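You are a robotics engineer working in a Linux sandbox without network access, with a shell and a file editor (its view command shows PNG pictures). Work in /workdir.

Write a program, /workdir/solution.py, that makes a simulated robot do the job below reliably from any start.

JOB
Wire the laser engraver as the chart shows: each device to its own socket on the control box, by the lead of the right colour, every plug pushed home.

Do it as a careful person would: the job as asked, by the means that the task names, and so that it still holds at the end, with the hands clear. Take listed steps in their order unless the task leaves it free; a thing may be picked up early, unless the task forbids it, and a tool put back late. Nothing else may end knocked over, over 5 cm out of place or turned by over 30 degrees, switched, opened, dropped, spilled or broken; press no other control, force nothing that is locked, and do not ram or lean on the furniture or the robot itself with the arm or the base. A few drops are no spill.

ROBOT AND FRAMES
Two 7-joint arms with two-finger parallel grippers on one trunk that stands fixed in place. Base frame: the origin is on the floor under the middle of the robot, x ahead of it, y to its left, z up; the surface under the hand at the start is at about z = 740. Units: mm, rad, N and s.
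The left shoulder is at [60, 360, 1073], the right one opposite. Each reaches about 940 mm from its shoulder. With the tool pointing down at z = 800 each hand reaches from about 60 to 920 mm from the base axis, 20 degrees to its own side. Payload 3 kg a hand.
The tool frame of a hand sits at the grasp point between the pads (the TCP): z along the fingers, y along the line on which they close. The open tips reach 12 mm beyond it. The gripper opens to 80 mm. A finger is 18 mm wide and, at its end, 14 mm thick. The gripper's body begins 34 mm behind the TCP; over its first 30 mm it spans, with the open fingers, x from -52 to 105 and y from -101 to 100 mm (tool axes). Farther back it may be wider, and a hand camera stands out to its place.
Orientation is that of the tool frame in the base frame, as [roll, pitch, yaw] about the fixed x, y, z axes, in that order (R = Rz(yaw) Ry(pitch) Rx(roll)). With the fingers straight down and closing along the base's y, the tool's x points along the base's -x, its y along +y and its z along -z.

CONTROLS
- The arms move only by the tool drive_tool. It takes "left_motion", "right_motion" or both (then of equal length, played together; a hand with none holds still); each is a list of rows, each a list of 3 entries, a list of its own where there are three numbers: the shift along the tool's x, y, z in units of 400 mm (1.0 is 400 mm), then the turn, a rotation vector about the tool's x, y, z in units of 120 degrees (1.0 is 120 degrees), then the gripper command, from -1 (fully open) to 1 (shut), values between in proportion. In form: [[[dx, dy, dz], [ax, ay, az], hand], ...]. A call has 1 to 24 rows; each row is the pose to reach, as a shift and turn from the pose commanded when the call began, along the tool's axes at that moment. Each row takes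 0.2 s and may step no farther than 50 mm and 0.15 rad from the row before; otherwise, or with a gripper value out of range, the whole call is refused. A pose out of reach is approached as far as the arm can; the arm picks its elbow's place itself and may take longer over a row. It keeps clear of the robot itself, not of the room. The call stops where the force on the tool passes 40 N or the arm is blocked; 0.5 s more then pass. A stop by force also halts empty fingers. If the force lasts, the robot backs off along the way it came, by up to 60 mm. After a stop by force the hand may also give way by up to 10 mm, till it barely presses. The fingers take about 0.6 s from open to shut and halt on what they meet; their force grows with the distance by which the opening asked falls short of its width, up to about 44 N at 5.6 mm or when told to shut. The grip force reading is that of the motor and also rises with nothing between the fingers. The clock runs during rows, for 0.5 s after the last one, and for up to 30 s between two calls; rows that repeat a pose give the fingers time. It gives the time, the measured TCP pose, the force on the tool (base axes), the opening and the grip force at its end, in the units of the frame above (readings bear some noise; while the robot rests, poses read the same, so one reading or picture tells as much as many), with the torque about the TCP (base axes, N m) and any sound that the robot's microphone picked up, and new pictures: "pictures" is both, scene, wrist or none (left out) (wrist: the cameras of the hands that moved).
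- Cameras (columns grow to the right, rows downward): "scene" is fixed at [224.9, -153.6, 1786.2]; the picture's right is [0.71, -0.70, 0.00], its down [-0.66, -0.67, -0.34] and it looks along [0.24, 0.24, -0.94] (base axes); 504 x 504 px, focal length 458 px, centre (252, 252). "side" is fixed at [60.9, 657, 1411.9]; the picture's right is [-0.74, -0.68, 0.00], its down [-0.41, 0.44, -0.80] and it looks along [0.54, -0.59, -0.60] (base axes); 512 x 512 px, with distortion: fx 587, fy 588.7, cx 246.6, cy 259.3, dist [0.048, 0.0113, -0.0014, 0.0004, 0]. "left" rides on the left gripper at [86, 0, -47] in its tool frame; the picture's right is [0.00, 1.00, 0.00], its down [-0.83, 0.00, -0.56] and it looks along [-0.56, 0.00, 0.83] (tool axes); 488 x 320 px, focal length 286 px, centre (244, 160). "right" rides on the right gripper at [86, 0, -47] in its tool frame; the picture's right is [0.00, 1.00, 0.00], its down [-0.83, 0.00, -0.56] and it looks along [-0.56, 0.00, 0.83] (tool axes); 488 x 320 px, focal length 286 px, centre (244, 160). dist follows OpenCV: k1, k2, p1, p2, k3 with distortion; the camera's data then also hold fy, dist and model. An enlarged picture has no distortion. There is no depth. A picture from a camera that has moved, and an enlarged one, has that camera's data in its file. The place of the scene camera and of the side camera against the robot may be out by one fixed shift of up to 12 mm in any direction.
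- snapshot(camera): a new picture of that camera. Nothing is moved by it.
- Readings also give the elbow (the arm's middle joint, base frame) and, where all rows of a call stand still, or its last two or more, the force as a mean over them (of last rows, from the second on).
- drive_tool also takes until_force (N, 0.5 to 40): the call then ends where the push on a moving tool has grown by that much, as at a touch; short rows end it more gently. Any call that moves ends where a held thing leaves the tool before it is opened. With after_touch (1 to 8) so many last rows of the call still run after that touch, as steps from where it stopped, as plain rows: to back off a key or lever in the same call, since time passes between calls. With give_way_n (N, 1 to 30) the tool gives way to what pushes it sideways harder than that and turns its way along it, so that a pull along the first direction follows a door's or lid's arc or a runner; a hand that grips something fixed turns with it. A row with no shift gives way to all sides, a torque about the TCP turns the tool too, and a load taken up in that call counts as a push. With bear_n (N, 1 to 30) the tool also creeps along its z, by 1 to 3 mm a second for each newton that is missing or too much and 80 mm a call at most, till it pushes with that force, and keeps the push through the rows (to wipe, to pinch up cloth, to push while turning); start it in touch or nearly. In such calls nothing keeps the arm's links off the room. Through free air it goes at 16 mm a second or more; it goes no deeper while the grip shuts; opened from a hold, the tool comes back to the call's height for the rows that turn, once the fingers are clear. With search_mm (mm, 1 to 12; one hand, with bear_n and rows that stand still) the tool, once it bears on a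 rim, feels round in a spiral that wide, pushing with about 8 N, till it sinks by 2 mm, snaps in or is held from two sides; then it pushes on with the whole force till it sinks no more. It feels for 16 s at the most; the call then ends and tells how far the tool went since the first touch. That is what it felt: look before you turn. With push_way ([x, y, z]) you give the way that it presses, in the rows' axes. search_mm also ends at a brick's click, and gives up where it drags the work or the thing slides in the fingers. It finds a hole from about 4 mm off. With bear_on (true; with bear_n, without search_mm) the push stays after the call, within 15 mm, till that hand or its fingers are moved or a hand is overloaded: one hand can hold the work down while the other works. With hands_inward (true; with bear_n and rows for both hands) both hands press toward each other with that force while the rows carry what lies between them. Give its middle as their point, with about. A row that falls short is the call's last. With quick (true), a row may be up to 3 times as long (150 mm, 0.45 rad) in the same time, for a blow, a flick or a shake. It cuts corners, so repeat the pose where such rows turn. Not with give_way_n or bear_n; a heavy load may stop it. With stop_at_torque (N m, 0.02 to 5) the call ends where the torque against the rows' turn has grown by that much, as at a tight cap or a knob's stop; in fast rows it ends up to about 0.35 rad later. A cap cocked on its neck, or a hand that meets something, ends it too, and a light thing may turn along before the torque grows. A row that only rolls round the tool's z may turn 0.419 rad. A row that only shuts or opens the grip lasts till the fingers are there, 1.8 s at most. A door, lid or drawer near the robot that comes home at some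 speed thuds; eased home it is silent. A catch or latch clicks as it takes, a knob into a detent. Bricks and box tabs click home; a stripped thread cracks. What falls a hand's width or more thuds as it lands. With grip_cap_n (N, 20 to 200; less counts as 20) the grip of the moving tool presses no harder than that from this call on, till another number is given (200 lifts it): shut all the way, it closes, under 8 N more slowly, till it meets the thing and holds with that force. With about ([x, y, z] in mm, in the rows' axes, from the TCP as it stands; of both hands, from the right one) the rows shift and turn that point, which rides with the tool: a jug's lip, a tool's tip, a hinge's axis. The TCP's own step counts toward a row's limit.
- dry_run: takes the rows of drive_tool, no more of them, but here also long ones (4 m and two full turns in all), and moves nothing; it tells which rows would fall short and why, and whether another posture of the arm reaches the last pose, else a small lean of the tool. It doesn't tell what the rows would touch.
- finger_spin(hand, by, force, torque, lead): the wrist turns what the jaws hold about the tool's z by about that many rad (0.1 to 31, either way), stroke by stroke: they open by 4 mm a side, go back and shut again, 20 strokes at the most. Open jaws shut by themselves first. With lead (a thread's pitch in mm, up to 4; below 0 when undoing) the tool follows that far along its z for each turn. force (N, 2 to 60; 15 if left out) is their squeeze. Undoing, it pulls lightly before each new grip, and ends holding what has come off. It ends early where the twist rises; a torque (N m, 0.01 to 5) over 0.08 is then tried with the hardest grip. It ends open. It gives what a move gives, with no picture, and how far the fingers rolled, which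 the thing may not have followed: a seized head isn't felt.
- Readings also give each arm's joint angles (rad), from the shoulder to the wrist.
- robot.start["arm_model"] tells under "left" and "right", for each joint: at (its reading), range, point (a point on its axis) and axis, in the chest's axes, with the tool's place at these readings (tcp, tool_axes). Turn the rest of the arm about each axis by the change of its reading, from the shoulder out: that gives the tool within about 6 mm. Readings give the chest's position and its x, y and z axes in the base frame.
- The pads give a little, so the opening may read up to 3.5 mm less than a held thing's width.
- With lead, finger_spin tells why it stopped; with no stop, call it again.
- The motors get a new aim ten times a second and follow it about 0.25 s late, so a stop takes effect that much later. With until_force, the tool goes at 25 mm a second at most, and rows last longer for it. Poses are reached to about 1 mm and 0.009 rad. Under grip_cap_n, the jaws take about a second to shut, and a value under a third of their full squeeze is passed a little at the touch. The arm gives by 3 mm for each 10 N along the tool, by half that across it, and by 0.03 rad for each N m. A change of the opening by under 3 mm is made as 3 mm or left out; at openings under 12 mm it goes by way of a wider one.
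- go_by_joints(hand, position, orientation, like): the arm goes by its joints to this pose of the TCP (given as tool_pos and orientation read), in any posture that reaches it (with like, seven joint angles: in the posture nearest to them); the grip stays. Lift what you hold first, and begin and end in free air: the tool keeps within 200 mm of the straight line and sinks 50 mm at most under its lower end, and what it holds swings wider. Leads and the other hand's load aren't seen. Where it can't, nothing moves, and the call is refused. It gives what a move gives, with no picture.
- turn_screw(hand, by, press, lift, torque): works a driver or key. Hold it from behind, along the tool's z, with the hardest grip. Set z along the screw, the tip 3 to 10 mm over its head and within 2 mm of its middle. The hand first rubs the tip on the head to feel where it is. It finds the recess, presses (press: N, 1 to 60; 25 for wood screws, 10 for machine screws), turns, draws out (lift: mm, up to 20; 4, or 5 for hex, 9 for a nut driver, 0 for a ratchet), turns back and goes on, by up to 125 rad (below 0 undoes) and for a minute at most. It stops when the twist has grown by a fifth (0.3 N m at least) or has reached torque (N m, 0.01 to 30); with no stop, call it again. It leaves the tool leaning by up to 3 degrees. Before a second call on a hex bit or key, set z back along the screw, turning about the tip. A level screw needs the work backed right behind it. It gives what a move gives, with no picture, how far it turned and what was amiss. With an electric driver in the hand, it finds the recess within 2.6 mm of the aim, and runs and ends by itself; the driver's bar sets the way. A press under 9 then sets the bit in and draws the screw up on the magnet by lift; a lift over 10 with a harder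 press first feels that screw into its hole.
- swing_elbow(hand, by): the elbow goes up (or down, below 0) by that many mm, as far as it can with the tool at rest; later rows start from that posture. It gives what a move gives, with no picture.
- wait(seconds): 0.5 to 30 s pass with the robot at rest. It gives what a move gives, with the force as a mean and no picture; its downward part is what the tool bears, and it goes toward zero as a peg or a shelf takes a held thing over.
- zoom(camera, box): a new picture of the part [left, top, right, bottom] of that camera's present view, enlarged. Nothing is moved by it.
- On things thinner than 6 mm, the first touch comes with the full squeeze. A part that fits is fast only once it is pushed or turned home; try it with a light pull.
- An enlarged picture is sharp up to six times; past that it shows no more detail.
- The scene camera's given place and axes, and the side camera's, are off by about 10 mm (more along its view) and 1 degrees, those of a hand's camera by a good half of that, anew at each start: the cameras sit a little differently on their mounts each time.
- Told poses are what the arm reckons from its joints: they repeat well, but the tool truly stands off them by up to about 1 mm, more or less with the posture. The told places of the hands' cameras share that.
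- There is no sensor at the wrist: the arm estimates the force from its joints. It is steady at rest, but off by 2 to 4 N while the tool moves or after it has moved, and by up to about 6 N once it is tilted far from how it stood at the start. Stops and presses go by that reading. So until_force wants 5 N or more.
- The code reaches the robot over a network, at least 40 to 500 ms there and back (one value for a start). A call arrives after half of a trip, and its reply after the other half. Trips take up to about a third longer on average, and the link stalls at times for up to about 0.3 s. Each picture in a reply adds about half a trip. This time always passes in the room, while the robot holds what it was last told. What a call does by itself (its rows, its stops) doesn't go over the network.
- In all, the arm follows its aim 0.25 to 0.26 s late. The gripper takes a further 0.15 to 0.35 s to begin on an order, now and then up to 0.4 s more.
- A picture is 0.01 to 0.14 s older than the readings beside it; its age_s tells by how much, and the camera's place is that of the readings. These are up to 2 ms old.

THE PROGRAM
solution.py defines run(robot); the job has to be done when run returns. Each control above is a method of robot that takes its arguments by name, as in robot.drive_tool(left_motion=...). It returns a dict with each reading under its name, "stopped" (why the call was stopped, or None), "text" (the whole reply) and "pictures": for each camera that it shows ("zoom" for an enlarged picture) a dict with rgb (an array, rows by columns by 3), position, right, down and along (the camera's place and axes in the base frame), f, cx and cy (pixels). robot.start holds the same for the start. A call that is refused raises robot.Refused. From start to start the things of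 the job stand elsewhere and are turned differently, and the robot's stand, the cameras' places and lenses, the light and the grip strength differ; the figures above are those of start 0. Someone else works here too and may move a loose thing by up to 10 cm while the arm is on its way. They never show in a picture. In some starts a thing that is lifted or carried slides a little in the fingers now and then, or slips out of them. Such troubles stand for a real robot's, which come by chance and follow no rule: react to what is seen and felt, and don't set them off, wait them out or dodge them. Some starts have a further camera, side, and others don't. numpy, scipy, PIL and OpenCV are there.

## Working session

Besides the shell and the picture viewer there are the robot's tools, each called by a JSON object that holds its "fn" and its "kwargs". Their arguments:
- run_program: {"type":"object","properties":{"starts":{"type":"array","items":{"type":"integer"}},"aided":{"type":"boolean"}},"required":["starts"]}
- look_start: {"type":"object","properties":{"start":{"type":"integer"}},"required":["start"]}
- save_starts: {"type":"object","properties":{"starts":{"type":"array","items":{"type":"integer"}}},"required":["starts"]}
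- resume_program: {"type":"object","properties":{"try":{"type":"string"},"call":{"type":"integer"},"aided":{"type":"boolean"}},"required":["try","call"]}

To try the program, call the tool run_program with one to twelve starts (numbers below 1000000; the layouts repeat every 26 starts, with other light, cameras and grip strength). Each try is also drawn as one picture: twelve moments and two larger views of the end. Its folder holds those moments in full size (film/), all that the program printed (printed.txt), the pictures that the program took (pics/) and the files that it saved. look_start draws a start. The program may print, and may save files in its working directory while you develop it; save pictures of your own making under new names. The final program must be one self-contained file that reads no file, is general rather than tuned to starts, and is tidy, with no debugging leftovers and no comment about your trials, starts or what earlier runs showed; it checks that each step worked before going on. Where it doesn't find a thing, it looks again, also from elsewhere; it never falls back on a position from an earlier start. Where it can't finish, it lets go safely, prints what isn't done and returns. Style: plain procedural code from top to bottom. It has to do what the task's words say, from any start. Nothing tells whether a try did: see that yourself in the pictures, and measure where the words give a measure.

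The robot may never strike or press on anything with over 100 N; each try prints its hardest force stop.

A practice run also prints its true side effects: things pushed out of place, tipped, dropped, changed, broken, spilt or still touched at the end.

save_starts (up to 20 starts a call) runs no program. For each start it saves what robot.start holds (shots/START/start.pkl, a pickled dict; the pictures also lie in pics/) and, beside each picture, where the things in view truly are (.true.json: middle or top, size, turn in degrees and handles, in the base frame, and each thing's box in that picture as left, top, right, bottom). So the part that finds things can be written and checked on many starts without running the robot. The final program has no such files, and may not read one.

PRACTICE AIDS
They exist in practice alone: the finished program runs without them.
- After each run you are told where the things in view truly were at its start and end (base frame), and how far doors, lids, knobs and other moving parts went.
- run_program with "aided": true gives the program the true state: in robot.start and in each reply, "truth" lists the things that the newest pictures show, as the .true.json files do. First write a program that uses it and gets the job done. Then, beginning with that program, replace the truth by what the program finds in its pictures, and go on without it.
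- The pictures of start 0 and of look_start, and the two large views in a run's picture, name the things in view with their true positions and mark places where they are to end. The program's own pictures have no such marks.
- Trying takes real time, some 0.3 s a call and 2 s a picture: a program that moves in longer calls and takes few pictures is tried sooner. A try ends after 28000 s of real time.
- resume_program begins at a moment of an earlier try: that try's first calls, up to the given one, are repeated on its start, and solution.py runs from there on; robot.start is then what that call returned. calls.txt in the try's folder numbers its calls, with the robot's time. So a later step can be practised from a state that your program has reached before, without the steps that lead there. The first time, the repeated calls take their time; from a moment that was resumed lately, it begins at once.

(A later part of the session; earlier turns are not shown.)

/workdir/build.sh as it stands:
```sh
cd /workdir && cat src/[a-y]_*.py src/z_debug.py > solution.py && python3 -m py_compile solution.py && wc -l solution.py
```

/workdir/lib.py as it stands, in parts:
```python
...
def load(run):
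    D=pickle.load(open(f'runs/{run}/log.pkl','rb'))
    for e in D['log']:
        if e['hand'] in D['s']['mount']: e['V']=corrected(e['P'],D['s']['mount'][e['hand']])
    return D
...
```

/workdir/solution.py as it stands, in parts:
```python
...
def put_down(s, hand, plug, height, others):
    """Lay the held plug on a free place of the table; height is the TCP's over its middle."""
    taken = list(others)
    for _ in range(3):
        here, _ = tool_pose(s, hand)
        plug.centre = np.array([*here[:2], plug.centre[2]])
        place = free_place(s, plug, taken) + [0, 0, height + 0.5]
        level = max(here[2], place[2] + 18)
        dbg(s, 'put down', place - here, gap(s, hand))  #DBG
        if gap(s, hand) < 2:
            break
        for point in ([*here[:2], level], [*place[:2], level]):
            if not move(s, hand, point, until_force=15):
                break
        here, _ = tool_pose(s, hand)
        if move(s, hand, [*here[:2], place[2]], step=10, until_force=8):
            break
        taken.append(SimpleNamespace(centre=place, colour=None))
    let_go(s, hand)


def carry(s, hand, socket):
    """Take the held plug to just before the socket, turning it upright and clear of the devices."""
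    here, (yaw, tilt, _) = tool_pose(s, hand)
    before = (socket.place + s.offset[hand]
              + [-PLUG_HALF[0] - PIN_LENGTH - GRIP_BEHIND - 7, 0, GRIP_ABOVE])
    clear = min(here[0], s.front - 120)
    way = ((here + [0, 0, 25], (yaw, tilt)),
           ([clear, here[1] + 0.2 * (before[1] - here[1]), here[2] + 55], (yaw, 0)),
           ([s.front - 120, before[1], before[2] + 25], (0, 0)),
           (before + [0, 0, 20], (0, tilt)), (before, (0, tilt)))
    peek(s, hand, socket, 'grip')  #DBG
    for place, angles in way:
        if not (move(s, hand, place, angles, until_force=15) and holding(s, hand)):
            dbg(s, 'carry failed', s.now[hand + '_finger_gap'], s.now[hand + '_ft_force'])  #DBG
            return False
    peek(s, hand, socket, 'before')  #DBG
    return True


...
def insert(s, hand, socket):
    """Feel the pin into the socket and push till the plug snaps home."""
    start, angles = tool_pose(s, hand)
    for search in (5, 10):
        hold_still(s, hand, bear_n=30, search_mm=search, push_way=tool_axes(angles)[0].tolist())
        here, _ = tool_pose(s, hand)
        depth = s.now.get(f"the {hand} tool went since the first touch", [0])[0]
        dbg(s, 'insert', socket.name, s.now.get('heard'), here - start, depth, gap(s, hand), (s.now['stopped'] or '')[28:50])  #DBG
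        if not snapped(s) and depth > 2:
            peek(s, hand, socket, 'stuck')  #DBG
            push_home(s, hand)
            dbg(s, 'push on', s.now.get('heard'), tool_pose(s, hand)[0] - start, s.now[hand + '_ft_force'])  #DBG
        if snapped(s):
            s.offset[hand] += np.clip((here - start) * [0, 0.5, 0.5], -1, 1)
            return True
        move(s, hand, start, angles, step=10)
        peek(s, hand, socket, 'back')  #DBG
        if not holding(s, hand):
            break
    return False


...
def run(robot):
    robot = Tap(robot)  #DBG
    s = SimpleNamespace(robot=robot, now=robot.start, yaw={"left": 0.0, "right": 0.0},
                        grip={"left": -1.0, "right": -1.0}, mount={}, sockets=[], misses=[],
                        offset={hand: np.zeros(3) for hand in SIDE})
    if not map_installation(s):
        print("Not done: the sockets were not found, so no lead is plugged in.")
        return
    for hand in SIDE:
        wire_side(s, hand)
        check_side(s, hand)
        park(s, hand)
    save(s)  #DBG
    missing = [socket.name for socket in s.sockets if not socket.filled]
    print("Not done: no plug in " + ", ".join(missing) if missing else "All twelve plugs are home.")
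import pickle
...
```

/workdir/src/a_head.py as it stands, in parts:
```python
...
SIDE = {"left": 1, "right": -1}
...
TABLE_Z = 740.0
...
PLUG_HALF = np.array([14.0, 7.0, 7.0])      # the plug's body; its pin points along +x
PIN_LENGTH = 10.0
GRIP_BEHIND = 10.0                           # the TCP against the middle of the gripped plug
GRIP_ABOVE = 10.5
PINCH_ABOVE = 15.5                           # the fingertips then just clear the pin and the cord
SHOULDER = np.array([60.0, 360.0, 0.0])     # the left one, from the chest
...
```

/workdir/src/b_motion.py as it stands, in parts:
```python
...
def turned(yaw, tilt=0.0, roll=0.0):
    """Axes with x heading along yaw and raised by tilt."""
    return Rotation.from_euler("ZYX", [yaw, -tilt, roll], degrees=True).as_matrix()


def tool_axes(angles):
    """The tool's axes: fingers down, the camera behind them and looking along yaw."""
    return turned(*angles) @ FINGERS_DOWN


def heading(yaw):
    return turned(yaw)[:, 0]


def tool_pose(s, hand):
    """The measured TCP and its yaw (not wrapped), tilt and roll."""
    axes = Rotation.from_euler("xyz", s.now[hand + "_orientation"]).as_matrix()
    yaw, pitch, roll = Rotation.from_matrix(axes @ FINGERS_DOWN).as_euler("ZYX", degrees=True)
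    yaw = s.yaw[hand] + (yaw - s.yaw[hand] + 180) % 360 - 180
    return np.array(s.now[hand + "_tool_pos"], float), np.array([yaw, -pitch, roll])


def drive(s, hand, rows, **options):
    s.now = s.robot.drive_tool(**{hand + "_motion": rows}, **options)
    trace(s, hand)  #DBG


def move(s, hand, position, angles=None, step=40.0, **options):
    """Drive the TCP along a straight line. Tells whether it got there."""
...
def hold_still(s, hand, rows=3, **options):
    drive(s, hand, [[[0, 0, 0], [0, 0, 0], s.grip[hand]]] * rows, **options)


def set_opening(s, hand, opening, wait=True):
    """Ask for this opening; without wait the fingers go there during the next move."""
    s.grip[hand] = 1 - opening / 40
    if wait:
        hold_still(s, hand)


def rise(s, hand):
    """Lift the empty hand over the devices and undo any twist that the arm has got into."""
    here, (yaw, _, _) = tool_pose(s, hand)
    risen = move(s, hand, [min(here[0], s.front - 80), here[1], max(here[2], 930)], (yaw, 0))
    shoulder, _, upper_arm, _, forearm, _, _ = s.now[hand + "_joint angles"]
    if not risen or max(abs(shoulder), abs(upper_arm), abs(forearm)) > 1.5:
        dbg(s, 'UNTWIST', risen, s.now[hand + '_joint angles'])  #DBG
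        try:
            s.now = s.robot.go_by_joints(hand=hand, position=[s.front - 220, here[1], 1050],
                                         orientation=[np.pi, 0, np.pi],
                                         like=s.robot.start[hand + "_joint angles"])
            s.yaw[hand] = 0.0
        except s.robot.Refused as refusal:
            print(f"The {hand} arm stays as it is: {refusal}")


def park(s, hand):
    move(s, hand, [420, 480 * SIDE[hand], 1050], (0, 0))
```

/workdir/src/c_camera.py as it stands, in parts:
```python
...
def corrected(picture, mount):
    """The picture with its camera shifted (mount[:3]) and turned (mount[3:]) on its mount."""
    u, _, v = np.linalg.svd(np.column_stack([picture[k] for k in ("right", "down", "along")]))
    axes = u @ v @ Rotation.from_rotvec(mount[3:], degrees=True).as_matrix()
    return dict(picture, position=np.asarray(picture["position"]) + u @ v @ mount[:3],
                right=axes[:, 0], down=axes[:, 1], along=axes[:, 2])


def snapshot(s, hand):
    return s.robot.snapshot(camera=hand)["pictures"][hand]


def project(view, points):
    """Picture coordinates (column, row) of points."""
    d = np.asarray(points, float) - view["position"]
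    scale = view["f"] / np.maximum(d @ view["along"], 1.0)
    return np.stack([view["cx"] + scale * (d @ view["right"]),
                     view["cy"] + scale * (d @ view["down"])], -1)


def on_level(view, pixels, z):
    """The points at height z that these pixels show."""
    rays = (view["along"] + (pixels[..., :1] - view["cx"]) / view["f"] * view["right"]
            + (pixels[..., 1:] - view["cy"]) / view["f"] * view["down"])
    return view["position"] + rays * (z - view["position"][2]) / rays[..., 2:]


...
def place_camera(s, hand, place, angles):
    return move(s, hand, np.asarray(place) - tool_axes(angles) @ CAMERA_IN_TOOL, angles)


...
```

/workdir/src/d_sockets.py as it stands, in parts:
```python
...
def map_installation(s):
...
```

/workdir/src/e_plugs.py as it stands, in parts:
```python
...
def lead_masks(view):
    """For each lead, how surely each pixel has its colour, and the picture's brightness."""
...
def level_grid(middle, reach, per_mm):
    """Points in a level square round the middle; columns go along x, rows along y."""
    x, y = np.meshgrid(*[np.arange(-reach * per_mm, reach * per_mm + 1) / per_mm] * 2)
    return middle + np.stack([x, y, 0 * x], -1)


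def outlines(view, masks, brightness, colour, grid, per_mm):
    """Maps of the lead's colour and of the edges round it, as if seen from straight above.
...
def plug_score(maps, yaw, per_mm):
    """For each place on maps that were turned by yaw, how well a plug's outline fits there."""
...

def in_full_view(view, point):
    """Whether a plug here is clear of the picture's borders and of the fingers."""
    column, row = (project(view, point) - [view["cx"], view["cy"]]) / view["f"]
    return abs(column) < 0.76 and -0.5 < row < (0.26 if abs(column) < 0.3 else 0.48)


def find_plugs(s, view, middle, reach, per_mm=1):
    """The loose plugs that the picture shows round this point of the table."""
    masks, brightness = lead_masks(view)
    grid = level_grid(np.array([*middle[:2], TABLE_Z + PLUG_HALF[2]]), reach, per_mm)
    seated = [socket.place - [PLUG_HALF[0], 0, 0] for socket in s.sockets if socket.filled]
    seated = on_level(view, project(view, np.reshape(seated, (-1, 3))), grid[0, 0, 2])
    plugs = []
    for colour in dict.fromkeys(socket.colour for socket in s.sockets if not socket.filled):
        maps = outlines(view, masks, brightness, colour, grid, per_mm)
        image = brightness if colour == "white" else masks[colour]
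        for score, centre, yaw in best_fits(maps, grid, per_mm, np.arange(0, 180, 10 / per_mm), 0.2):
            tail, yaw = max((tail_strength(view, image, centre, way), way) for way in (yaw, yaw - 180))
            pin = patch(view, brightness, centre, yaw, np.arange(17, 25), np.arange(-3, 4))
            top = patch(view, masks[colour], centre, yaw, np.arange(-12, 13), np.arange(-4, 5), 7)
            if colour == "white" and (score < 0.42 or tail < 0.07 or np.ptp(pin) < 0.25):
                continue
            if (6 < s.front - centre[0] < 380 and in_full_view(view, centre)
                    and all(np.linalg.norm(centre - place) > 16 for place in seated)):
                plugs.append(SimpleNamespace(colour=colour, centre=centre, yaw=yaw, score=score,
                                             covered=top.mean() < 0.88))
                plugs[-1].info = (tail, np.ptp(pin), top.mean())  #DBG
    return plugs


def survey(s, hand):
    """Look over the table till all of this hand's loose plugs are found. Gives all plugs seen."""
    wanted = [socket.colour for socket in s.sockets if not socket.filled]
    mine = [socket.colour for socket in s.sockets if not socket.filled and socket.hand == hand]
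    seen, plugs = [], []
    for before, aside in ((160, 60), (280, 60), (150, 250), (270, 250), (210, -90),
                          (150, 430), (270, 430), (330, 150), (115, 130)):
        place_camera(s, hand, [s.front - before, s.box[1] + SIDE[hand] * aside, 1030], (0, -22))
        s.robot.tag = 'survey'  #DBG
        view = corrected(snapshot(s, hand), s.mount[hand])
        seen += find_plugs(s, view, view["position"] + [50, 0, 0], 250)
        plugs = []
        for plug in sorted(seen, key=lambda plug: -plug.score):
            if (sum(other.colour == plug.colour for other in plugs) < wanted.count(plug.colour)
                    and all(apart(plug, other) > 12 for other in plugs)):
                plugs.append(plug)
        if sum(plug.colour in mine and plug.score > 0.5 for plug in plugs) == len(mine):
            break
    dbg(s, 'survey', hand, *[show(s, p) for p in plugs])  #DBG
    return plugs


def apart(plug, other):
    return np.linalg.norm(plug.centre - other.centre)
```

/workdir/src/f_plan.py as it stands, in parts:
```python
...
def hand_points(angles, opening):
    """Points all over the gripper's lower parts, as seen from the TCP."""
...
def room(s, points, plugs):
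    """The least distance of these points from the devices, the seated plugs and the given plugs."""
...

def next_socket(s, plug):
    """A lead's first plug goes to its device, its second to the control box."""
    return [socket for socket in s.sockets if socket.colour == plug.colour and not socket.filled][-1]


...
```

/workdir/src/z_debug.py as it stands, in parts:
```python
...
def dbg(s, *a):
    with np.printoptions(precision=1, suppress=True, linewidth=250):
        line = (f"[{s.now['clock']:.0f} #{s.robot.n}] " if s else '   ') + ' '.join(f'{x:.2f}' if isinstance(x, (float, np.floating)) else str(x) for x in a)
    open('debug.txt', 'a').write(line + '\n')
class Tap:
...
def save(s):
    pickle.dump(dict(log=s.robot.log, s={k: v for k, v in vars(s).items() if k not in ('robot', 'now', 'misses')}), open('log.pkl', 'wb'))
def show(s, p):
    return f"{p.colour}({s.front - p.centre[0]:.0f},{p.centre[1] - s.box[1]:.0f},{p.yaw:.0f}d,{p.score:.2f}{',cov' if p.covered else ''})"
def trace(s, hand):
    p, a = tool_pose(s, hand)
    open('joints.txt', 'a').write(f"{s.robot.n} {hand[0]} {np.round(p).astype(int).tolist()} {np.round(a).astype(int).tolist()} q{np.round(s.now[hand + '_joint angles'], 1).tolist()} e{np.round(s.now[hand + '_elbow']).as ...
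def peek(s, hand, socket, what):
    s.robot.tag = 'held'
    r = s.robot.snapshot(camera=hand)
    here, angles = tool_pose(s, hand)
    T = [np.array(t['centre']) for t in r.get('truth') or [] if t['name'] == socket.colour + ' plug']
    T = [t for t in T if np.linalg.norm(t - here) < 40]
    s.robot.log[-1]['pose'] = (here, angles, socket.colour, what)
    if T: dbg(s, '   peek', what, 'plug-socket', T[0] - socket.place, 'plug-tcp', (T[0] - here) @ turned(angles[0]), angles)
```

View /workdir/v/a.png

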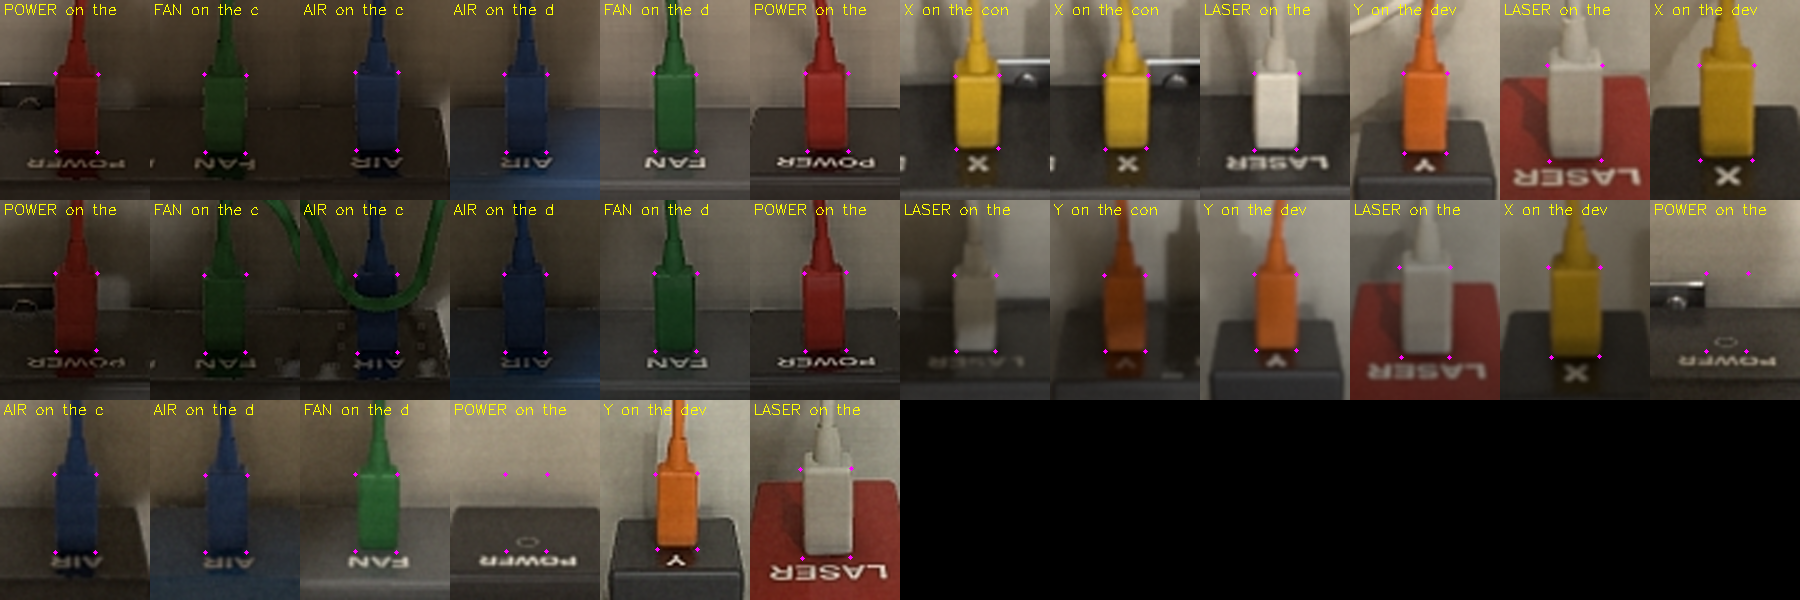

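View /workdir/v/b.png

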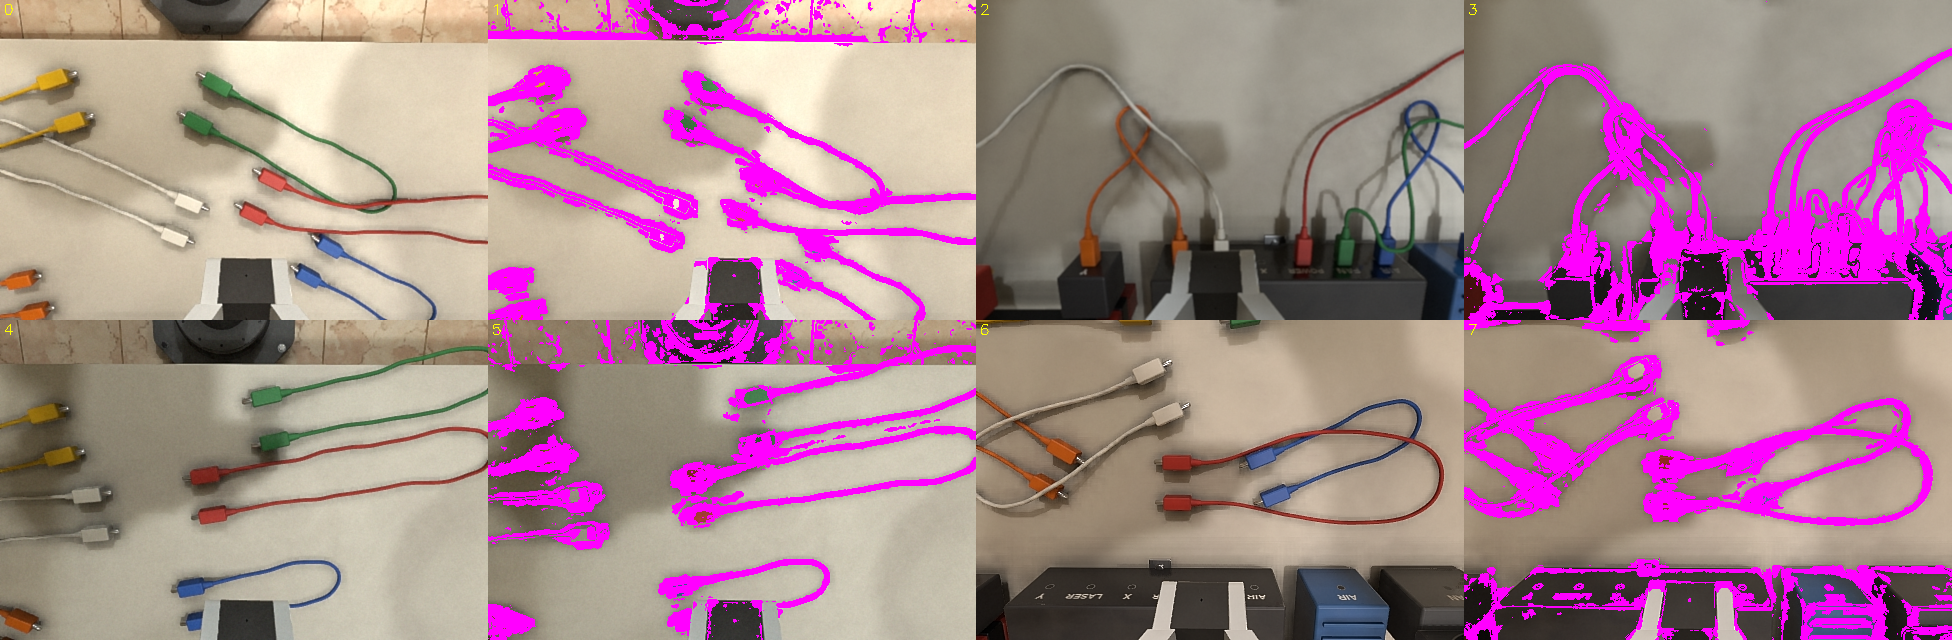

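```bash
cd /workdir; cp -r src src_015; python3 - <<'E'
import re
def sub(f,a,b,count=1):
    t=open(f).read(); assert a in t,(f,a); open(f,'w').write(t.replace(a,b,count))
sub('src/a_head.py','GRIP_ABOVE = 10.5\n','GRIP_ABOVE = 11.0\n')
sub('src/a_head.py','PIN_LENGTH = 10.0\n','PIN_LENGTH = 10.0\nLYING_Z = TABLE_Z + PLUG_HALF[2]\n')
sub('src/b_motion.py','''    trace(s, hand)  #DBG
''','''    s.heard += s.now.get("heard") or ""
    trace(s, hand)  #DBG
''')
sub('src/b_motion.py','''def set_opening(s, hand, opening, wait=True):
    """Ask for this opening; without wait the fingers go there during the next move."""
    s.grip[hand] = 1 - opening / 40
    if wait:
        hold_still(s, hand)


def rise(s, hand):
    """Lift the empty hand over the devices and undo any twist that the arm has got into."""
    here, (yaw, _, _) = tool_pose(s, hand)
    risen = move(s, hand, [min(here[0], s.front - 80), here[1], max(here[2], 930)], (yaw, 0))
''','''def set_opening(s, hand, opening, wait=True):
    """Ask for this opening; without wait the fingers go there during the next move."""
    s.grip[hand] = 1 - opening / 40
    if wait:
        hold_still(s, hand, grip_cap_n=20)


def gap(s, hand):
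    return s.now[hand + "_finger_gap"]


def rise(s, hand):
    """Lift the open hand clear of the cords and undo any twist that the arm has got into."""
    here, (yaw, tilt, _) = tool_pose(s, hand)
    if here[2] < 870:
        move(s, hand, here + 50 * turned(yaw, tilt)[:, 2], until_force=12)
    top = [min(here[0], s.front - 80), here[1], max(here[2], 930)]
    for aside in ([-30, 0, -20], [0, 40, -20], [0, -40, -20], [20, 0, -20]):
        risen = move(s, hand, top, (yaw, 0), until_force=12)
        if not s.now["stopped"]:
            break
        dbg(s, 'CAUGHT', s.now[hand + '_ft_force'])  #DBG
        set_opening(s, hand, 50)
        move(s, hand, tool_pose(s, hand)[0] + turned(yaw) @ aside, until_force=12)
''')
sub('src/e_plugs.py','''def in_full_view(view, point):
    """Whether a plug here is clear of the picture's borders and of the fingers."""
    column, row = (project(view, point) - [view["cx"], view["cy"]]) / view["f"]
    return abs(column) < 0.76 and -0.5 < row < (0.26 if abs(column) < 0.3 else 0.48)
''','''def in_full_view(view, points):
    """Whether plugs here are clear of the picture's borders and of the fingers."""
    column, row = ((project(view, points) - [view["cx"], view["cy"]]) / view["f"]).T
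    return (abs(column) < 0.76) & (-0.5 < row) & (row < np.where(abs(column) < 0.45, 0.26, 0.48))


def find_clutter(view):
    """Points of the table top at which plugs or cords lie."""
    image = cv2.GaussianBlur(view["rgb"], (0, 0), 0.8)
    odd = abs(np.log((image + 8.0) / (cv2.medianBlur(image, 21) + 8.0))).max(-1) > 0.1
    points = on_level(view, np.argwhere(odd[::2, ::2])[:, ::-1] * 2.0 + 0.5, TABLE_Z + 3)
    return points[in_full_view(view, points)]
''')
sub('src/e_plugs.py','np.array([*middle[:2], TABLE_Z + PLUG_HALF[2]])','np.array([*middle[:2], LYING_Z])')
sub('src/e_plugs.py','grid[0, 0, 2])','LYING_Z)')
t=open('src/e_plugs.py').read(); i=t.index('def survey'); j=t.index('def apart')
t=t[:i]+'''def survey(s, hand, colours):
    """Look over the table till the loose plugs of these colours are found. Gives all plugs seen."""
    loose = [socket.colour for socket in s.sockets if not socket.filled]
    seen, plugs, clutter = [], [], []
    set_opening(s, hand, 24, wait=False)
    for before, aside in ((150, 60), (280, 60), (150, 250), (270, 250), (210, -90),
                          (150, 430), (270, 430), (330, 150), (110, 130)):
        place_camera(s, hand, [s.front - before, s.box[1] + SIDE[hand] * aside, 1030], (0, -22))
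        s.robot.tag = 'survey'  #DBG
        view = corrected(snapshot(s, hand), s.mount[hand])
        seen += find_plugs(s, view, view["position"] + [50, 0, 0], 250)
        clutter.append(find_clutter(view))
        plugs = []
        for plug in sorted(seen, key=lambda plug: -plug.score):
            if (sum(other.colour == plug.colour for other in plugs) < loose.count(plug.colour)
                    and all(apart(plug, other) > 12 for other in plugs)):
                plugs.append(plug)
        sure = [plug.colour for plug in plugs if plug.score > 0.5]
        if len(clutter) > 1 and all(sure.count(colour) == loose.count(colour) for colour in colours):
            break
    s.clutter = np.vstack(clutter)
    dbg(s, 'survey', hand, len(clutter), *[show(s, p) for p in plugs if p.colour in colours])  #DBG
    return plugs


'''+t[j:]
open('src/e_plugs.py','w').write(t)
t=open('src/f_plan.py').read(); i=t.index('def next_socket')
t=t[:i]+'''def empty_sockets(s, colour):
    """A lead's empty sockets in the order in which they are filled.

    A stiff cord pushes its other plug along, so a long lead is first anchored at the control box.
    """
    box, device = (socket for socket in s.sockets if socket.colour == colour)
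    short = np.linalg.norm(box.place - device.place) < 150
    return [socket for socket in ((device, box) if short else (box, device)) if not socket.filled]


def plan_grip(s, hand, plug, others, slide):
    """A way to take this plug from above by its sides, or None.

    The open fingers come down further ahead and slide back, combing crossing cords off the plug.
    """
    yaw = (plug.yaw + 70 * SIDE[hand] + 180) % 360 - 180 - 70 * SIDE[hand]
    position = plug.centre - GRIP_BEHIND * heading(yaw) + [0, 0, GRIP_ABOVE]
    angles = (yaw, empty_sockets(s, plug.colour)[0].tilt)
    for ahead in (slide, slide / 2, 0):
        for opening in (28, 22):
            points = position + hand_points(angles, opening)
            if all(room(s, points + part * ahead * heading(yaw), others) > 3 for part in (0, 0.5, 1)):
                return SimpleNamespace(position=position, entry=position + ahead * heading(yaw),
                                       angles=angles, opening=opening)
    return None


def plan_pinch(s, hand, plug, others, slide):
    """A way to pinch the plug's top, as square on as there is room, only to move it, or None."""
    for yaw in sorted(range(-90, 91, 5), key=lambda yaw: abs((plug.yaw - yaw + 45) % 90 - 45) + abs(yaw) / 5):
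        opening = 2 * abs(heading(plug.yaw - yaw)[1::-1]) @ PLUG_HALF[:2] + 12
        position = plug.centre - 2 * heading(yaw) + [0, 0, PINCH_ABOVE]
        for angles in ((yaw, 8), (yaw, 16)):
            if room(s, position + hand_points(angles, opening), others) > 3:
                return SimpleNamespace(position=position, entry=position, angles=angles, opening=opening)
    return None


def free_place(s, plug, others):
    """Another place for the plug with room all round it: near by, and rather beside it than in line."""
    axes = turned(plug.yaw)
    clutter = s.clutter[np.linalg.norm(s.clutter - plug.centre, axis=1) < 220] @ axes

    def cost(place):
        along, across, _ = (place - plug.centre) @ axes
        crowding = max([50 - np.linalg.norm(place - other.centre) for other in others], default=0)
        beneath = (abs(clutter - place @ axes)[:, :2] < [26, 14]).all(1).sum()
        return (abs(np.hypot(2 * along, across) - 25) + 10 * max(crowding, 0) + 8 * np.sqrt(beneath)
                + 5 * max(abs(place[1] - s.box[1]) - 350, 0))

    return min((np.array([s.front - before, plug.centre[1] + aside, LYING_Z])
                for before in range(120, 270, 7) for aside in range(-119, 120, 7)), key=cost)


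def choose(s, hand, plugs, colours, laid):
    """The next plug to deal with and how.

    One that has just been laid ready comes first, then those nearest to the devices.
    Covered plugs, and ways that have failed, come last.
    """
    mine = sorted((plug for plug in plugs if plug.colour in colours),
                  key=lambda plug: (np.linalg.norm(plug.centre - laid) > 25, -plug.centre[0]))
    for patience in range(8):
        for plug in mine:
            for planner in (plan_grip, plan_pinch):
                misses = sum(how is planner and np.linalg.norm(plug.centre - place) < 20
                             for place, how in s.misses)
                if misses // 2 + plug.covered <= patience:
                    others = [other for other in plugs if other is not plug]
                    slide = -16 if misses % 2 else 26
                    if planner(s, hand, plug, others, slide):
                        return plug, others, planner, slide
    return None


'''
open('src/f_plan.py','w').write(t)
E
cat > src/g_hands.py <<'E'
# ---------------------------------------------------------------- handling plugs

def approach(s, hand, plug, others, planner, slide):
    """Hover over the plug, look at it anew and bring the open fingers round it. Gives the plan."""
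    plan = planner(s, hand, plug, others, slide)
    set_opening(s, hand, plan.opening, wait=False)
    if not move(s, hand, [*plan.position[:2], 900], (plan.angles[0], 0)):
        return None
    s.robot.tag = 'hover'  #DBG
    near = find_plugs(s, corrected(snapshot(s, hand), s.mount[hand]), plug.centre, 45, per_mm=2)
    dbg(s, 'hover', *[show(s, p) for p in near])  #DBG
    again = [other for other in near if other.colour == plug.colour and apart(plug, other) < 12]
    if not again:
        return None
    plug.centre = again[0].centre
    plug.yaw += (again[0].yaw - plug.yaw + 90) % 180 - 90
    plan = planner(s, hand, plug, others, slide) or plan
    set_opening(s, hand, plan.opening, wait=False)
    if (move(s, hand, plan.entry + [0, 0, 60], plan.angles, step=25)
            and all(move(s, hand, point, step=10, until_force=10) for point in (plan.entry, plan.position))):
        return plan
    return None


def holding(s, hand):
    return 10 < gap(s, hand) < 15


def grip_level(s, hand, plan):
    """Grip the plug lightly, press it level on the table and grip it hard.

    Gives the TCP's height over the plug's axis, or None. A plug whose tail was raised by its
    cord sinks in the pressing and is gripped anew, that much higher up.
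    """
    position = plan.position
    for _ in range(3):
        set_opening(s, hand, 0)
        if not 10 < gap(s, hand) < 21:
            break
        hold_still(s, hand, 7, bear_n=15, push_way=(-tool_axes(plan.angles)[2]).tolist())
        here, _ = tool_pose(s, hand)
        above = here[2] - LYING_Z
        move(s, hand, here + [0, 0, 6], grip_cap_n=200)
        dbg(s, 'gripped', gap(s, hand), above)  #DBG
        if abs(above - GRIP_ABOVE) < 2.8:
            return above if holding(s, hand) else None
        set_opening(s, hand, plan.opening)
        position = position + [0, 0, np.clip(1.4 * (GRIP_ABOVE - above), -4, 6)]
        move(s, hand, position, plan.angles, until_force=10)
    dbg(s, 'no grip', gap(s, hand))  #DBG
    return None


def let_go(s, hand):
    set_opening(s, hand, max(gap(s, hand) + 10, 24))


def put_down(s, hand, plug, others, plan):
    """Lay the held plug on a free place near where it came from. Gives that place."""
    offset = plan.position - plug.centre + [0, 0, 0.5]
    taken = list(others)
    for _ in range(3):
        place = free_place(s, plug, taken)
        here, _ = tool_pose(s, hand)
        level = max(here[2], LYING_Z + offset[2] + 22)
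        dbg(s, 'put down', place - plug.centre, gap(s, hand))  #DBG
        if gap(s, hand) < 2:
            break
        over = [*(place + offset)[:2], level]
        for point, angles in (([*here[:2], level], None), (over, None), (over, plan.angles)):
            if not move(s, hand, point, angles, until_force=15):
                break
        here, _ = tool_pose(s, hand)
        if move(s, hand, [*here[:2], LYING_Z + offset[2]], step=10, until_force=8):
            break
        taken.append(SimpleNamespace(centre=place))
    let_go(s, hand)
    return tool_pose(s, hand)[0] - offset


def carry(s, hand, socket, above):
    """Take the held plug to just before the socket, turning it upright and clear of the devices."""
    here, (yaw, tilt, _) = tool_pose(s, hand)
    before = socket.place + [-PLUG_HALF[0] - PIN_LENGTH - GRIP_BEHIND - 8, 0, above]
    clear = min(here[0], s.front - 120)
    way = ((here + [0, 0, 30], (yaw, tilt)),
           ([clear, here[1] + 0.1 * (before[1] - here[1]), here[2] + 80], (yaw, 0)),
           ([s.front - 120, before[1], max(before[2] + 25, here[2] + 80)], (0, 0)),
           (before + [0, 0, 20], (0, tilt)), (before, (0, tilt)))
    peek(s, hand, socket, 'grip')  #DBG
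    for place, angles in way:
        if not (move(s, hand, place, angles, until_force=15) and holding(s, hand)):
            dbg(s, 'carry failed', s.now[hand + '_finger_gap'], s.now[hand + '_ft_force'])  #DBG
            return False
    peek(s, hand, socket, 'before')  #DBG
    return True


def push_home(s, hand):
    """Push straight on against the arm's own spring, then ease off."""
    goal = tool_pose(s, hand)[0] + [11, 0, 0]
    move(s, hand, goal, step=2, until_force=37)
    dbg(s, 'push on', s.now.get('heard'), s.now[hand + '_ft_force'])  #DBG
    if not s.now["stopped"]:
        move(s, hand, 2 * tool_pose(s, hand)[0] - goal, step=5)


def insert(s, hand, socket):
    """Feel the pin into the socket and push. Tells whether the plug snapped home."""
    start, angles = tool_pose(s, hand)
    for search in (5, 10):
        s.heard = ""
        hold_still(s, hand, bear_n=30, search_mm=search, push_way=tool_axes(angles)[0].tolist())
        depth = s.now.get(f"the {hand} tool went since the first touch", [0])[0]
        dbg(s, 'insert', socket.name, s.now.get('heard'), tool_pose(s, hand)[0] - start, depth, gap(s, hand), (s.now['stopped'] or '')[28:50])  #DBG
        if "snap" not in s.heard and depth > 2:
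            push_home(s, hand)
        if "snap" in s.heard:
            socket.tool = tool_pose(s, hand)
            return True
        move(s, hand, start, angles, step=10)
        peek(s, hand, socket, 'back')  #DBG
        if not holding(s, hand):
            break
    return False


def plug_in(s, hand, plug, others, plan):
    """Take the plug that lies between the fingers home, or else lay it down again."""
    socket = empty_sockets(s, plug.colour)[0]
    above = grip_level(s, hand, plan)
    if above is None:
        let_go(s, hand)
    elif carry(s, hand, socket, above) and insert(s, hand, socket):
        socket.filled = True
        let_go(s, hand)
    else:
        put_down(s, hand, plug, others, plan)


def wire_lead(s, hand):
    """Plug in both ends of the lead of this hand that is next within reach."""
    colours = {socket.colour for socket in s.sockets if socket.hand == hand and not socket.filled}
    laid = np.zeros(3)
    for _ in range(7):
        if not any(empty_sockets(s, colour) for colour in colours):
            break
        choice = choose(s, hand, survey(s, hand, colours), colours, laid)
        if choice is None:
            break
        plug, others, planner, slide = choice
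        dbg(s, 'choice', show(s, plug), planner.__name__, slide)  #DBG
        colours, laid = {plug.colour}, np.zeros(3)
        s.misses.append((plug.centre, planner))
        plan = approach(s, hand, plug, others, planner, slide)
        if plan and planner is plan_grip:
            plug_in(s, hand, plug, others, plan)
        elif plan:
            set_opening(s, hand, 0)
            laid = put_down(s, hand, plug, others, plan)
        rise(s, hand)
        save(s)  #DBG


def stands_out(s, hand, socket):
    """How far the plug is seen to stand out from its home, or None where none is seen."""
    home = socket.place - [PLUG_HALF[0], 0, 0]
    grid = level_grid(home, 35, 3)
    for aside in (0, 30, -30):
        place_camera(s, hand, [s.front - 100, socket.place[1] + aside, 1010], (0, -10))
        s.robot.tag = 'seat'  #DBG
        view = corrected(snapshot(s, hand), s.mount[hand])
        score = plug_score(outlines(view, *lead_masks(view), socket.colour, grid, 3), 0, 3)
        score[(abs(grid - home + [4, 0, 0]) > [8, 4, 1]).any(-1)] = 0
        dbg(s, 'seat', socket.name, score.max(), grid[np.unravel_index(score.argmax(), score.shape)] - home)  #DBG
        if score.max() > 0.2:
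            return home[0] - grid[..., 0].flat[score.argmax()]
    return None


def push_again(s, hand, socket):
    """Grip a plug that stands in its socket and push it home. Tells whether it is there."""
    position, angles = socket.tool
    set_opening(s, hand, 26, wait=False)
    move(s, hand, position + [-20, 0, 90], angles)
    move(s, hand, position - [4, 0, 0], until_force=10)
    set_opening(s, hand, 0)
    held = holding(s, hand)
    if held:
        hold_still(s, hand, grip_cap_n=200)
        push_home(s, hand)
    let_go(s, hand)
    rise(s, hand)
    return held


def check_sockets(s, hand):
    """Look at each plug that was put in, and put right what has worked loose."""
    for socket in sorted(s.sockets, key=lambda socket: abs(socket.place[1] - s.box[1])):
        if socket.hand == hand and socket.filled:
            out = stands_out(s, hand, socket)
            socket.filled = out is not None and (out < 3 or push_again(s, hand, socket))


def run(robot):
    robot = Tap(robot)  #DBG
    s = SimpleNamespace(robot=robot, now=robot.start, heard="", mount={}, sockets=[], misses=[],
                        yaw={"left": 0.0, "right": 0.0}, grip={"left": -1.0, "right": -1.0})
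    if not map_installation(s):
        print("Not done: the sockets were not found, so no lead is plugged in.")
        return
    for turn in range(6):
        for hand in SIDE:
            wire_lead(s, hand)
            park(s, hand)
        if turn >= 2:
            for hand in SIDE:
                check_sockets(s, hand)
                park(s, hand)
        if all(socket.filled for socket in s.sockets):
            break
    save(s)  #DBG
    missing = [socket.name for socket in s.sockets if not socket.filled]
    print("Not done: no plug in " + ", ".join(missing) if missing else "All twelve plugs are home.")
E
python3 - <<'E'
f='/workdir/src/z_debug.py'; t=open(f).read()
t=t.replace("if k not in ('robot', 'now', 'misses')","if k not in ('robot', 'now', 'misses', 'clutter')")
t=t.replace("T = [np.array(t['centre']) for t in r.get('truth') or [] if t['name'] == socket.colour + ' plug']\n    T = [t for t in T if np.linalg.norm(t - here) < 40]","T = [t for t in r.get('truth') or [] if t['name'] == socket.colour + ' plug' and np.linalg.norm(t['centre'] - here) < 30]")
t=t.replace("'plug-socket', T[0] - socket.place, 'plug-tcp', (T[0] - here) @ turned(angles[0]), angles)","T[0]['centre'] - socket.place, 'in hand', (T[0]['centre'] - here) @ turned(angles[0]), 'tilt', T[0]['tilt'])")
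open(f,'w').write(t)
E
sh build.sh; cat > t_plan.py <<'E'
from lib import *
import time
for f in sorted(glob.glob('runs/01[01]_*')):
    D=load(f[5:]); s=SimpleNamespace(**D['s']); s.misses=[]
    for hand in ('left','right'):
        seen=[];cl=[]
        for e in D['log']:
            if e['tag']=='survey' and e['hand']==hand:
                seen+=find_plugs(s,e['V'],e['V']['position']+[50,0,0],250); cl.append(find_clutter(e['V']))
        s.clutter=np.vstack(cl[:2])
        plugs=[]
        for plug in sorted(seen, key=lambda plug: -plug.score):
            like = [other for other in plugs if other.colour == plug.colour]
            if len(like) < 2 and all(apart(plug, other) > 18 for other in like): plugs.append(plug)
        t=time.time(); c=choose(s,hand,plugs,{k.colour for k in s.sockets if k.hand==hand},np.zeros(3))
        p=free_place(s,c[0],c[1])
        print(f[14:],hand,len(plugs),*[show(s,p) for p in sorted(plugs,key=lambda p:-p.centre[0]) if p.colour in (('blue',) if hand=='left' else ('orange',))],'->',show(s,c[0]),c[2].__name__,s.front-p[0],round(p[1]-s.box[1]),round(time.time()-t,1))
E
python3 t_plan.py
```

```text
840 solution.pyTraceback (most recent call last):
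  File "/workdir/t_plan.py", line 15, in <module>
    t=time.time(); c=choose(s,hand,plugs,{k.colour for k in s.sockets if k.hand==hand},np.zeros(3))
                     ~~~~~~^^^^^^^^^^^^^^^^^^^^^^^^^^^^^^^^^^^^^^^^^^^^^^^^^^^^^^^^^^^^^^^^^^^^^^^^
  File "<string>", line 581, in choose
  File "<string>", line 528, in plan_grip
AttributeError: 'types.SimpleNamespace' object has no attribute 'tilt'
```

```bash
cd /workdir; sed -i 's/s.misses=\[\]$/s.misses=[]; [setattr(k,"tilt",8) for k in s.sockets]/' t_plan.py; python3 t_plan.py
```

```text
19 left 12 blue(92,-16,-90d,0.75) blue(134,-16,-90d,0.72) -> blue(92,-16,-90d,0.75) plan_pinch 183.0 -2 0.2
19 right 12 orange(58,-159,70d,0.69) orange(98,-146,70d,0.72) -> orange(58,-159,70d,0.69) plan_pinch 148.0 -138 0.2
0 left 10 blue(64,11,-80d,0.69) blue(105,3,-80d,0.70) -> blue(64,11,-80d,0.69) plan_pinch 155.0 -10 0.2
0 right 12 orange(23,-211,60d,0.67) orange(61,-192,70d,0.70) -> orange(23,-211,60d,0.67) plan_pinch 120.0 -169 0.2
1 left 12 blue(84,124,-70d,0.74) blue(123,108,-70d,0.69) -> red(76,23,-90d,0.80) plan_pinch 148.0 65 0.2
1 right 12 orange(92,-111,60d,0.34,cov) orange(127,-90,60d,0.68) -> orange(127,-90,60d,0.68) plan_grip 148.0 -69 0.2
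2 left 10 blue(87,131,-120d,0.74) blue(124,152,-120d,0.72) -> blue(87,131,-120d,0.74) plan_pinch 120.0 103 0.2
2 right 12 orange(38,-180,100d,0.72) orange(79,-189,100d,0.73) -> orange(38,-180,100d,0.72) plan_pinch 127.0 -208 0.1
3 left 12 blue(67,29,-120d,0.71) blue(104,48,-120d,0.73) -> blue(67,29,-120d,0.71) plan_pinch 148.0 78 0.2
3 right 12 orange(28,-128,110d,0.60) orange(68,-142,110d,0.64) -> orange(28,-128,110d,0.60) plan_pinch 120.0 -93 0.2
4 left 10 blue(76,10,-80d,0.70) blue(118,4,-80d,0.71) -> blue(76,10,-80d,0.70) plan_pinch 169.0 -4 0.2
4 right 12 orange(47,-79,80d,0.71) orange(88,-69,80d,0.68) -> orange(47,-79,80d,0.71) plan_pinch 127.0 -100 0.2
5 left 10 blue(67,76,-70d,0.70) blue(106,62,-70d,0.70) -> blue(67,76,-70d,0.70) plan_pinch 190.0 41 0.2
5 right 12 orange(36,-117,100d,0.66) orange(78,-127,100d,0.66) -> orange(36,-117,100d,0.66) plan_pinch 120.0 -96 0.1
```

{"fn": "run_program", "kwargs": {"starts": [0,2,3,4], "aided": true}}

```text
start 0: the program ran to its end; ended at 1200 s after 626 calls; force stops 0; side effects: none; picture: runs/018_start0/film.png
truly, at the start (base frame, mm): blue lead middle [513.0, 109.0, 743.0]; blue plug middle [552.0, 19.0, 747.0], turned -91.0 degrees; blue plug middle [511.0, 11.0, 747.0], turned -83.0 degrees; green lead middle [304.0, 216.0, 742.0]; green plug middle [352.0, 97.0, 747.0], turned -147.0 degrees; green plug middle [310.0, 88.0, 747.0], turned -166.0 degrees; red lead middle [380.0, 190.0, 742.0]; red plug middle [427.0, 36.0, 747.0], turned -93.0 degrees; red plug middle [386.0, 29.0, 747.0], turned -133.0 degrees; yellow lead middle [388.0, -283.0, 742.0]; yellow plug middle [367.0, -111.0, 747.0], turned -115.0 degrees; yellow plug middle [326.0, -121.0, 747.0], turned -107.0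 degrees; white lead middle [440.0, -218.0, 742.0]; white plug middle [448.0, -85.0, 747.0], turned -118.0 degrees; white plug middle [406.0, -89.0, 747.0], turned -92.0 degrees; orange lead middle [528.0, -277.0, 743.0]
truly, at the end (base frame, mm): blue lead middle [508.0, 154.0, 761.0]; blue plug middle [601.0, 195.0, 780.0], turned -168.0 degrees; blue plug middle [601.0, 110.0, 780.0], turned -132.0 degrees; green lead middle [503.0, 186.0, 773.0]; green plug middle [600.0, 70.0, 780.0], turned -41.0 degrees; green plug middle [600.0, 299.0, 781.0], turned 8.0 degrees; red lead middle [498.0, 218.0, 768.0]; red plug middle [600.0, 31.0, 780.0], turned 85.0 degrees; red plug middle [601.0, 405.0, 780.0], turned 90.0 degrees; yellow lead middle [502.0, -238.0, 778.0]; yellow plug middle [600.0, -10.0, 780.0], turned -127.0 degrees; yellow plug middle [601.0, -435.0, 830.0], turned 175.0 degrees; white lead middle [514.0, -181.0, 781.0]; white plug middle [601.0, -50.0, 780.0], turned -90.0 degrees; white plug middle [601.0, -305.0, 830.0], turned -178.0 degrees; orange lead middle [505.0, -168.0, 752.0]
Not done: no plug in Y on the control box

start 2: the program ran to its end; ended at 1025 s after 515 calls; force stops 0; side effects: none; picture: runs/018_start2/film.png
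truly, at the start (base frame, mm): blue lead middle [658.0, 284.0, 743.0]; blue plug middle [628.0, 191.0, 747.0], turned -132.0 degrees; blue plug middle [591.0, 212.0, 747.0], turned -124.0 degrees; green lead middle [500.0, 194.0, 743.0]; green plug middle [459.0, 72.0, 747.0], turned -147.0 degrees; green plug middle [422.0, 92.0, 747.0], turned -153.0 degrees; red lead middle [560.0, 292.0, 743.0]; red plug middle [554.0, 129.0, 747.0], turned 105.0 degrees; red plug middle [517.0, 148.0, 747.0], turned -85.0 degrees; yellow lead middle [491.0, -222.0, 743.0]; yellow plug middle [459.0, -53.0, 747.0], turned -72.0 degrees; yellow plug middle [419.0, -65.0, 747.0], turned -129.0 degrees; white lead middle [509.0, -68.0, 743.0]; white plug middle [580.0, 44.0, 747.0], turned -30.0 degrees; white plug middle [541.0, 61.0, 747.0], turned -22.0 degrees; orange lead middle [677.0, -219.0, 743.0]
truly, at the end (base frame, mm): blue lead middle [609.0, 206.0, 760.0]; blue plug middle [701.0, 245.0, 780.0], turned 124.0 degrees; blue plug middle [701.0, 160.0, 780.0], turned -178.0 degrees; green lead middle [605.0, 238.0, 770.0]; green plug middle [701.0, 120.0, 780.0], turned -57.0 degrees; green plug middle [701.0, 350.0, 780.0], turned 88.0 degrees; red lead middle [609.0, 268.0, 765.0]; red plug middle [701.0, 80.0, 780.0], turned -90.0 degrees; red plug middle [701.0, 455.0, 780.0], turned 90.0 degrees; yellow lead middle [618.0, -201.0, 769.0]; yellow plug middle [701.0, 40.0, 780.0], turned -83.0 degrees; yellow plug middle [700.0, -385.0, 830.0], turned -175.0 degrees; white lead middle [628.0, -135.0, 780.0]; white plug middle [701.0, 0.0, 780.0], turned -90.0 degrees; white plug middle [701.0, -255.0, 830.0], turned -44.0 degrees; orange lead middle [606.0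, -118.0, 752.0]
Not done: no plug in Y on the control box

start 3: the program ran to its end; ended at 1035 s after 488 calls; force stops 1, the hardest at 40 N; side effects: none; picture: runs/018_start3/film.png
truly, at the start (base frame, mm): blue lead middle [722.0, 185.0, 743.0]; blue plug middle [697.0, 90.0, 747.0], turned -129.0 degrees; blue plug middle [659.0, 110.0, 747.0], turned -122.0 degrees; green lead middle [538.0, 289.0, 743.0]; green plug middle [509.0, 164.0, 747.0], turned -2.0 degrees; green plug middle [470.0, 180.0, 747.0], turned 78.0 degrees; red lead middle [530.0, 207.0, 745.0]; red plug middle [587.0, 61.0, 747.0], turned -103.0 degrees; red plug middle [546.0, 51.0, 747.0], turned -115.0 degrees; yellow lead middle [477.0, -104.0, 742.0]; yellow plug middle [499.0, 68.0, 747.0], turned -128.0 degrees; yellow plug middle [457.0, 68.0, 747.0], turned -121.0 degrees; white lead middle [640.0, -214.0, 742.0]; white plug middle [658.0, -82.0, 747.0], turned -122.0 degrees; white plug middle [616.0, -83.0, 747.0], turned -96.0 degrees; orange lead middle [748.0, -166.0, 743.0]
truly, at the end (base frame, mm): blue lead middle [658.0, 204.0, 759.0]; blue plug middle [751.0, 245.0, 780.0], turned -169.0 degrees; blue plug middle [750.0, 160.0, 780.0], turned -80.0 degrees; green lead middle [697.0, 266.0, 767.0]; green plug middle [751.0, 120.0, 780.0], turned 27.0 degrees; green plug middle [751.0, 350.0, 780.0], turned -28.0 degrees; red lead middle [665.0, 265.0, 757.0]; red plug middle [750.0, 80.0, 780.0], turned 108.0 degrees; red plug middle [751.0, 454.0, 780.0], turned -115.0 degrees; yellow lead middle [635.0, -175.0, 785.0]; yellow plug middle [750.0, 40.0, 780.0], turned -132.0 degrees; yellow plug middle [750.0, -385.0,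 831.0], turned 171.0 degrees; white lead middle [663.0, -137.0, 780.0]; white plug middle [751.0, 0.0, 780.0], turned -126.0 degrees; white plug middle [750.0, -255.0, 831.0], turned -179.0 degrees; orange lead middle [658.0, -89.0, 761.0]
All twelve plugs are home.

start 4: the program ran to its end; ended at 1145 s after 571 calls; force stops 0; side effects: none; picture: runs/018_start4/film.png
truly, at the start (base frame, mm): blue lead middle [556.0, 210.0, 743.0]; blue plug middle [589.0, 117.0, 747.0], turned -94.0 degrees; blue plug middle [548.0, 112.0, 747.0], turned -87.0 degrees; green lead middle [359.0, 258.0, 742.0]; green plug middle [421.0, 146.0, 747.0], turned -144.0 degrees; green plug middle [382.0, 132.0, 747.0], turned -154.0 degrees; red lead middle [490.0, 369.0, 742.0]; red plug middle [516.0, 211.0, 747.0], turned -101.0 degrees; red plug middle [473.0, 210.0, 747.0], turned -139.0 degrees; yellow lead middle [348.0, -217.0, 741.0]; yellow plug middle [411.0, -56.0, 747.0], turned -20.0 degrees; yellow plug middle [370.0, -46.0, 747.0], turned -9.0 degrees; white lead middle [428.0, -112.0, 742.0]; white plug middle [487.0, 5.0, 747.0], turned 123.0 degrees; white plug middle [448.0, 21.0, 747.0], turned 88.0 degrees; orange lead middle [574.0, -58.0, 743.0]
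truly, at the end (base frame, mm): blue lead middle [564.0, 251.0, 757.0]; blue plug middle [651.0, 295.0, 780.0], turned 174.0 degrees; blue plug middle [650.0, 210.0, 780.0], turned -17.0 degrees; green lead middle [554.0, 288.0, 772.0]; green plug middle [650.0, 170.0, 780.0], turned 41.0 degrees; green plug middle [651.0, 400.0, 781.0], turned 22.0 degrees; red lead middle [552.0, 318.0, 767.0]; red plug middle [650.0, 130.0, 780.0], turned 100.0 degrees; red plug middle [651.0, 505.0, 780.0], turned 43.0 degrees; yellow lead middle [404.0, 43.0, 682.0]; yellow plug middle [651.0, 90.0, 781.0], turned -145.0 degrees; yellow plug middle [328.0, 29.0, 430.0], turned -77.0 degrees; white lead middle [561.0, -86.0, 782.0]; white plug middle [651.0, 50.0, 780.0], turned -90.0 degrees; white plug middle [651.0, -205.0, 830.0], turned -21.0 degrees; orange lead middle [558.0, -36.0, 761.0]
Not done: no plug in X on the device
```

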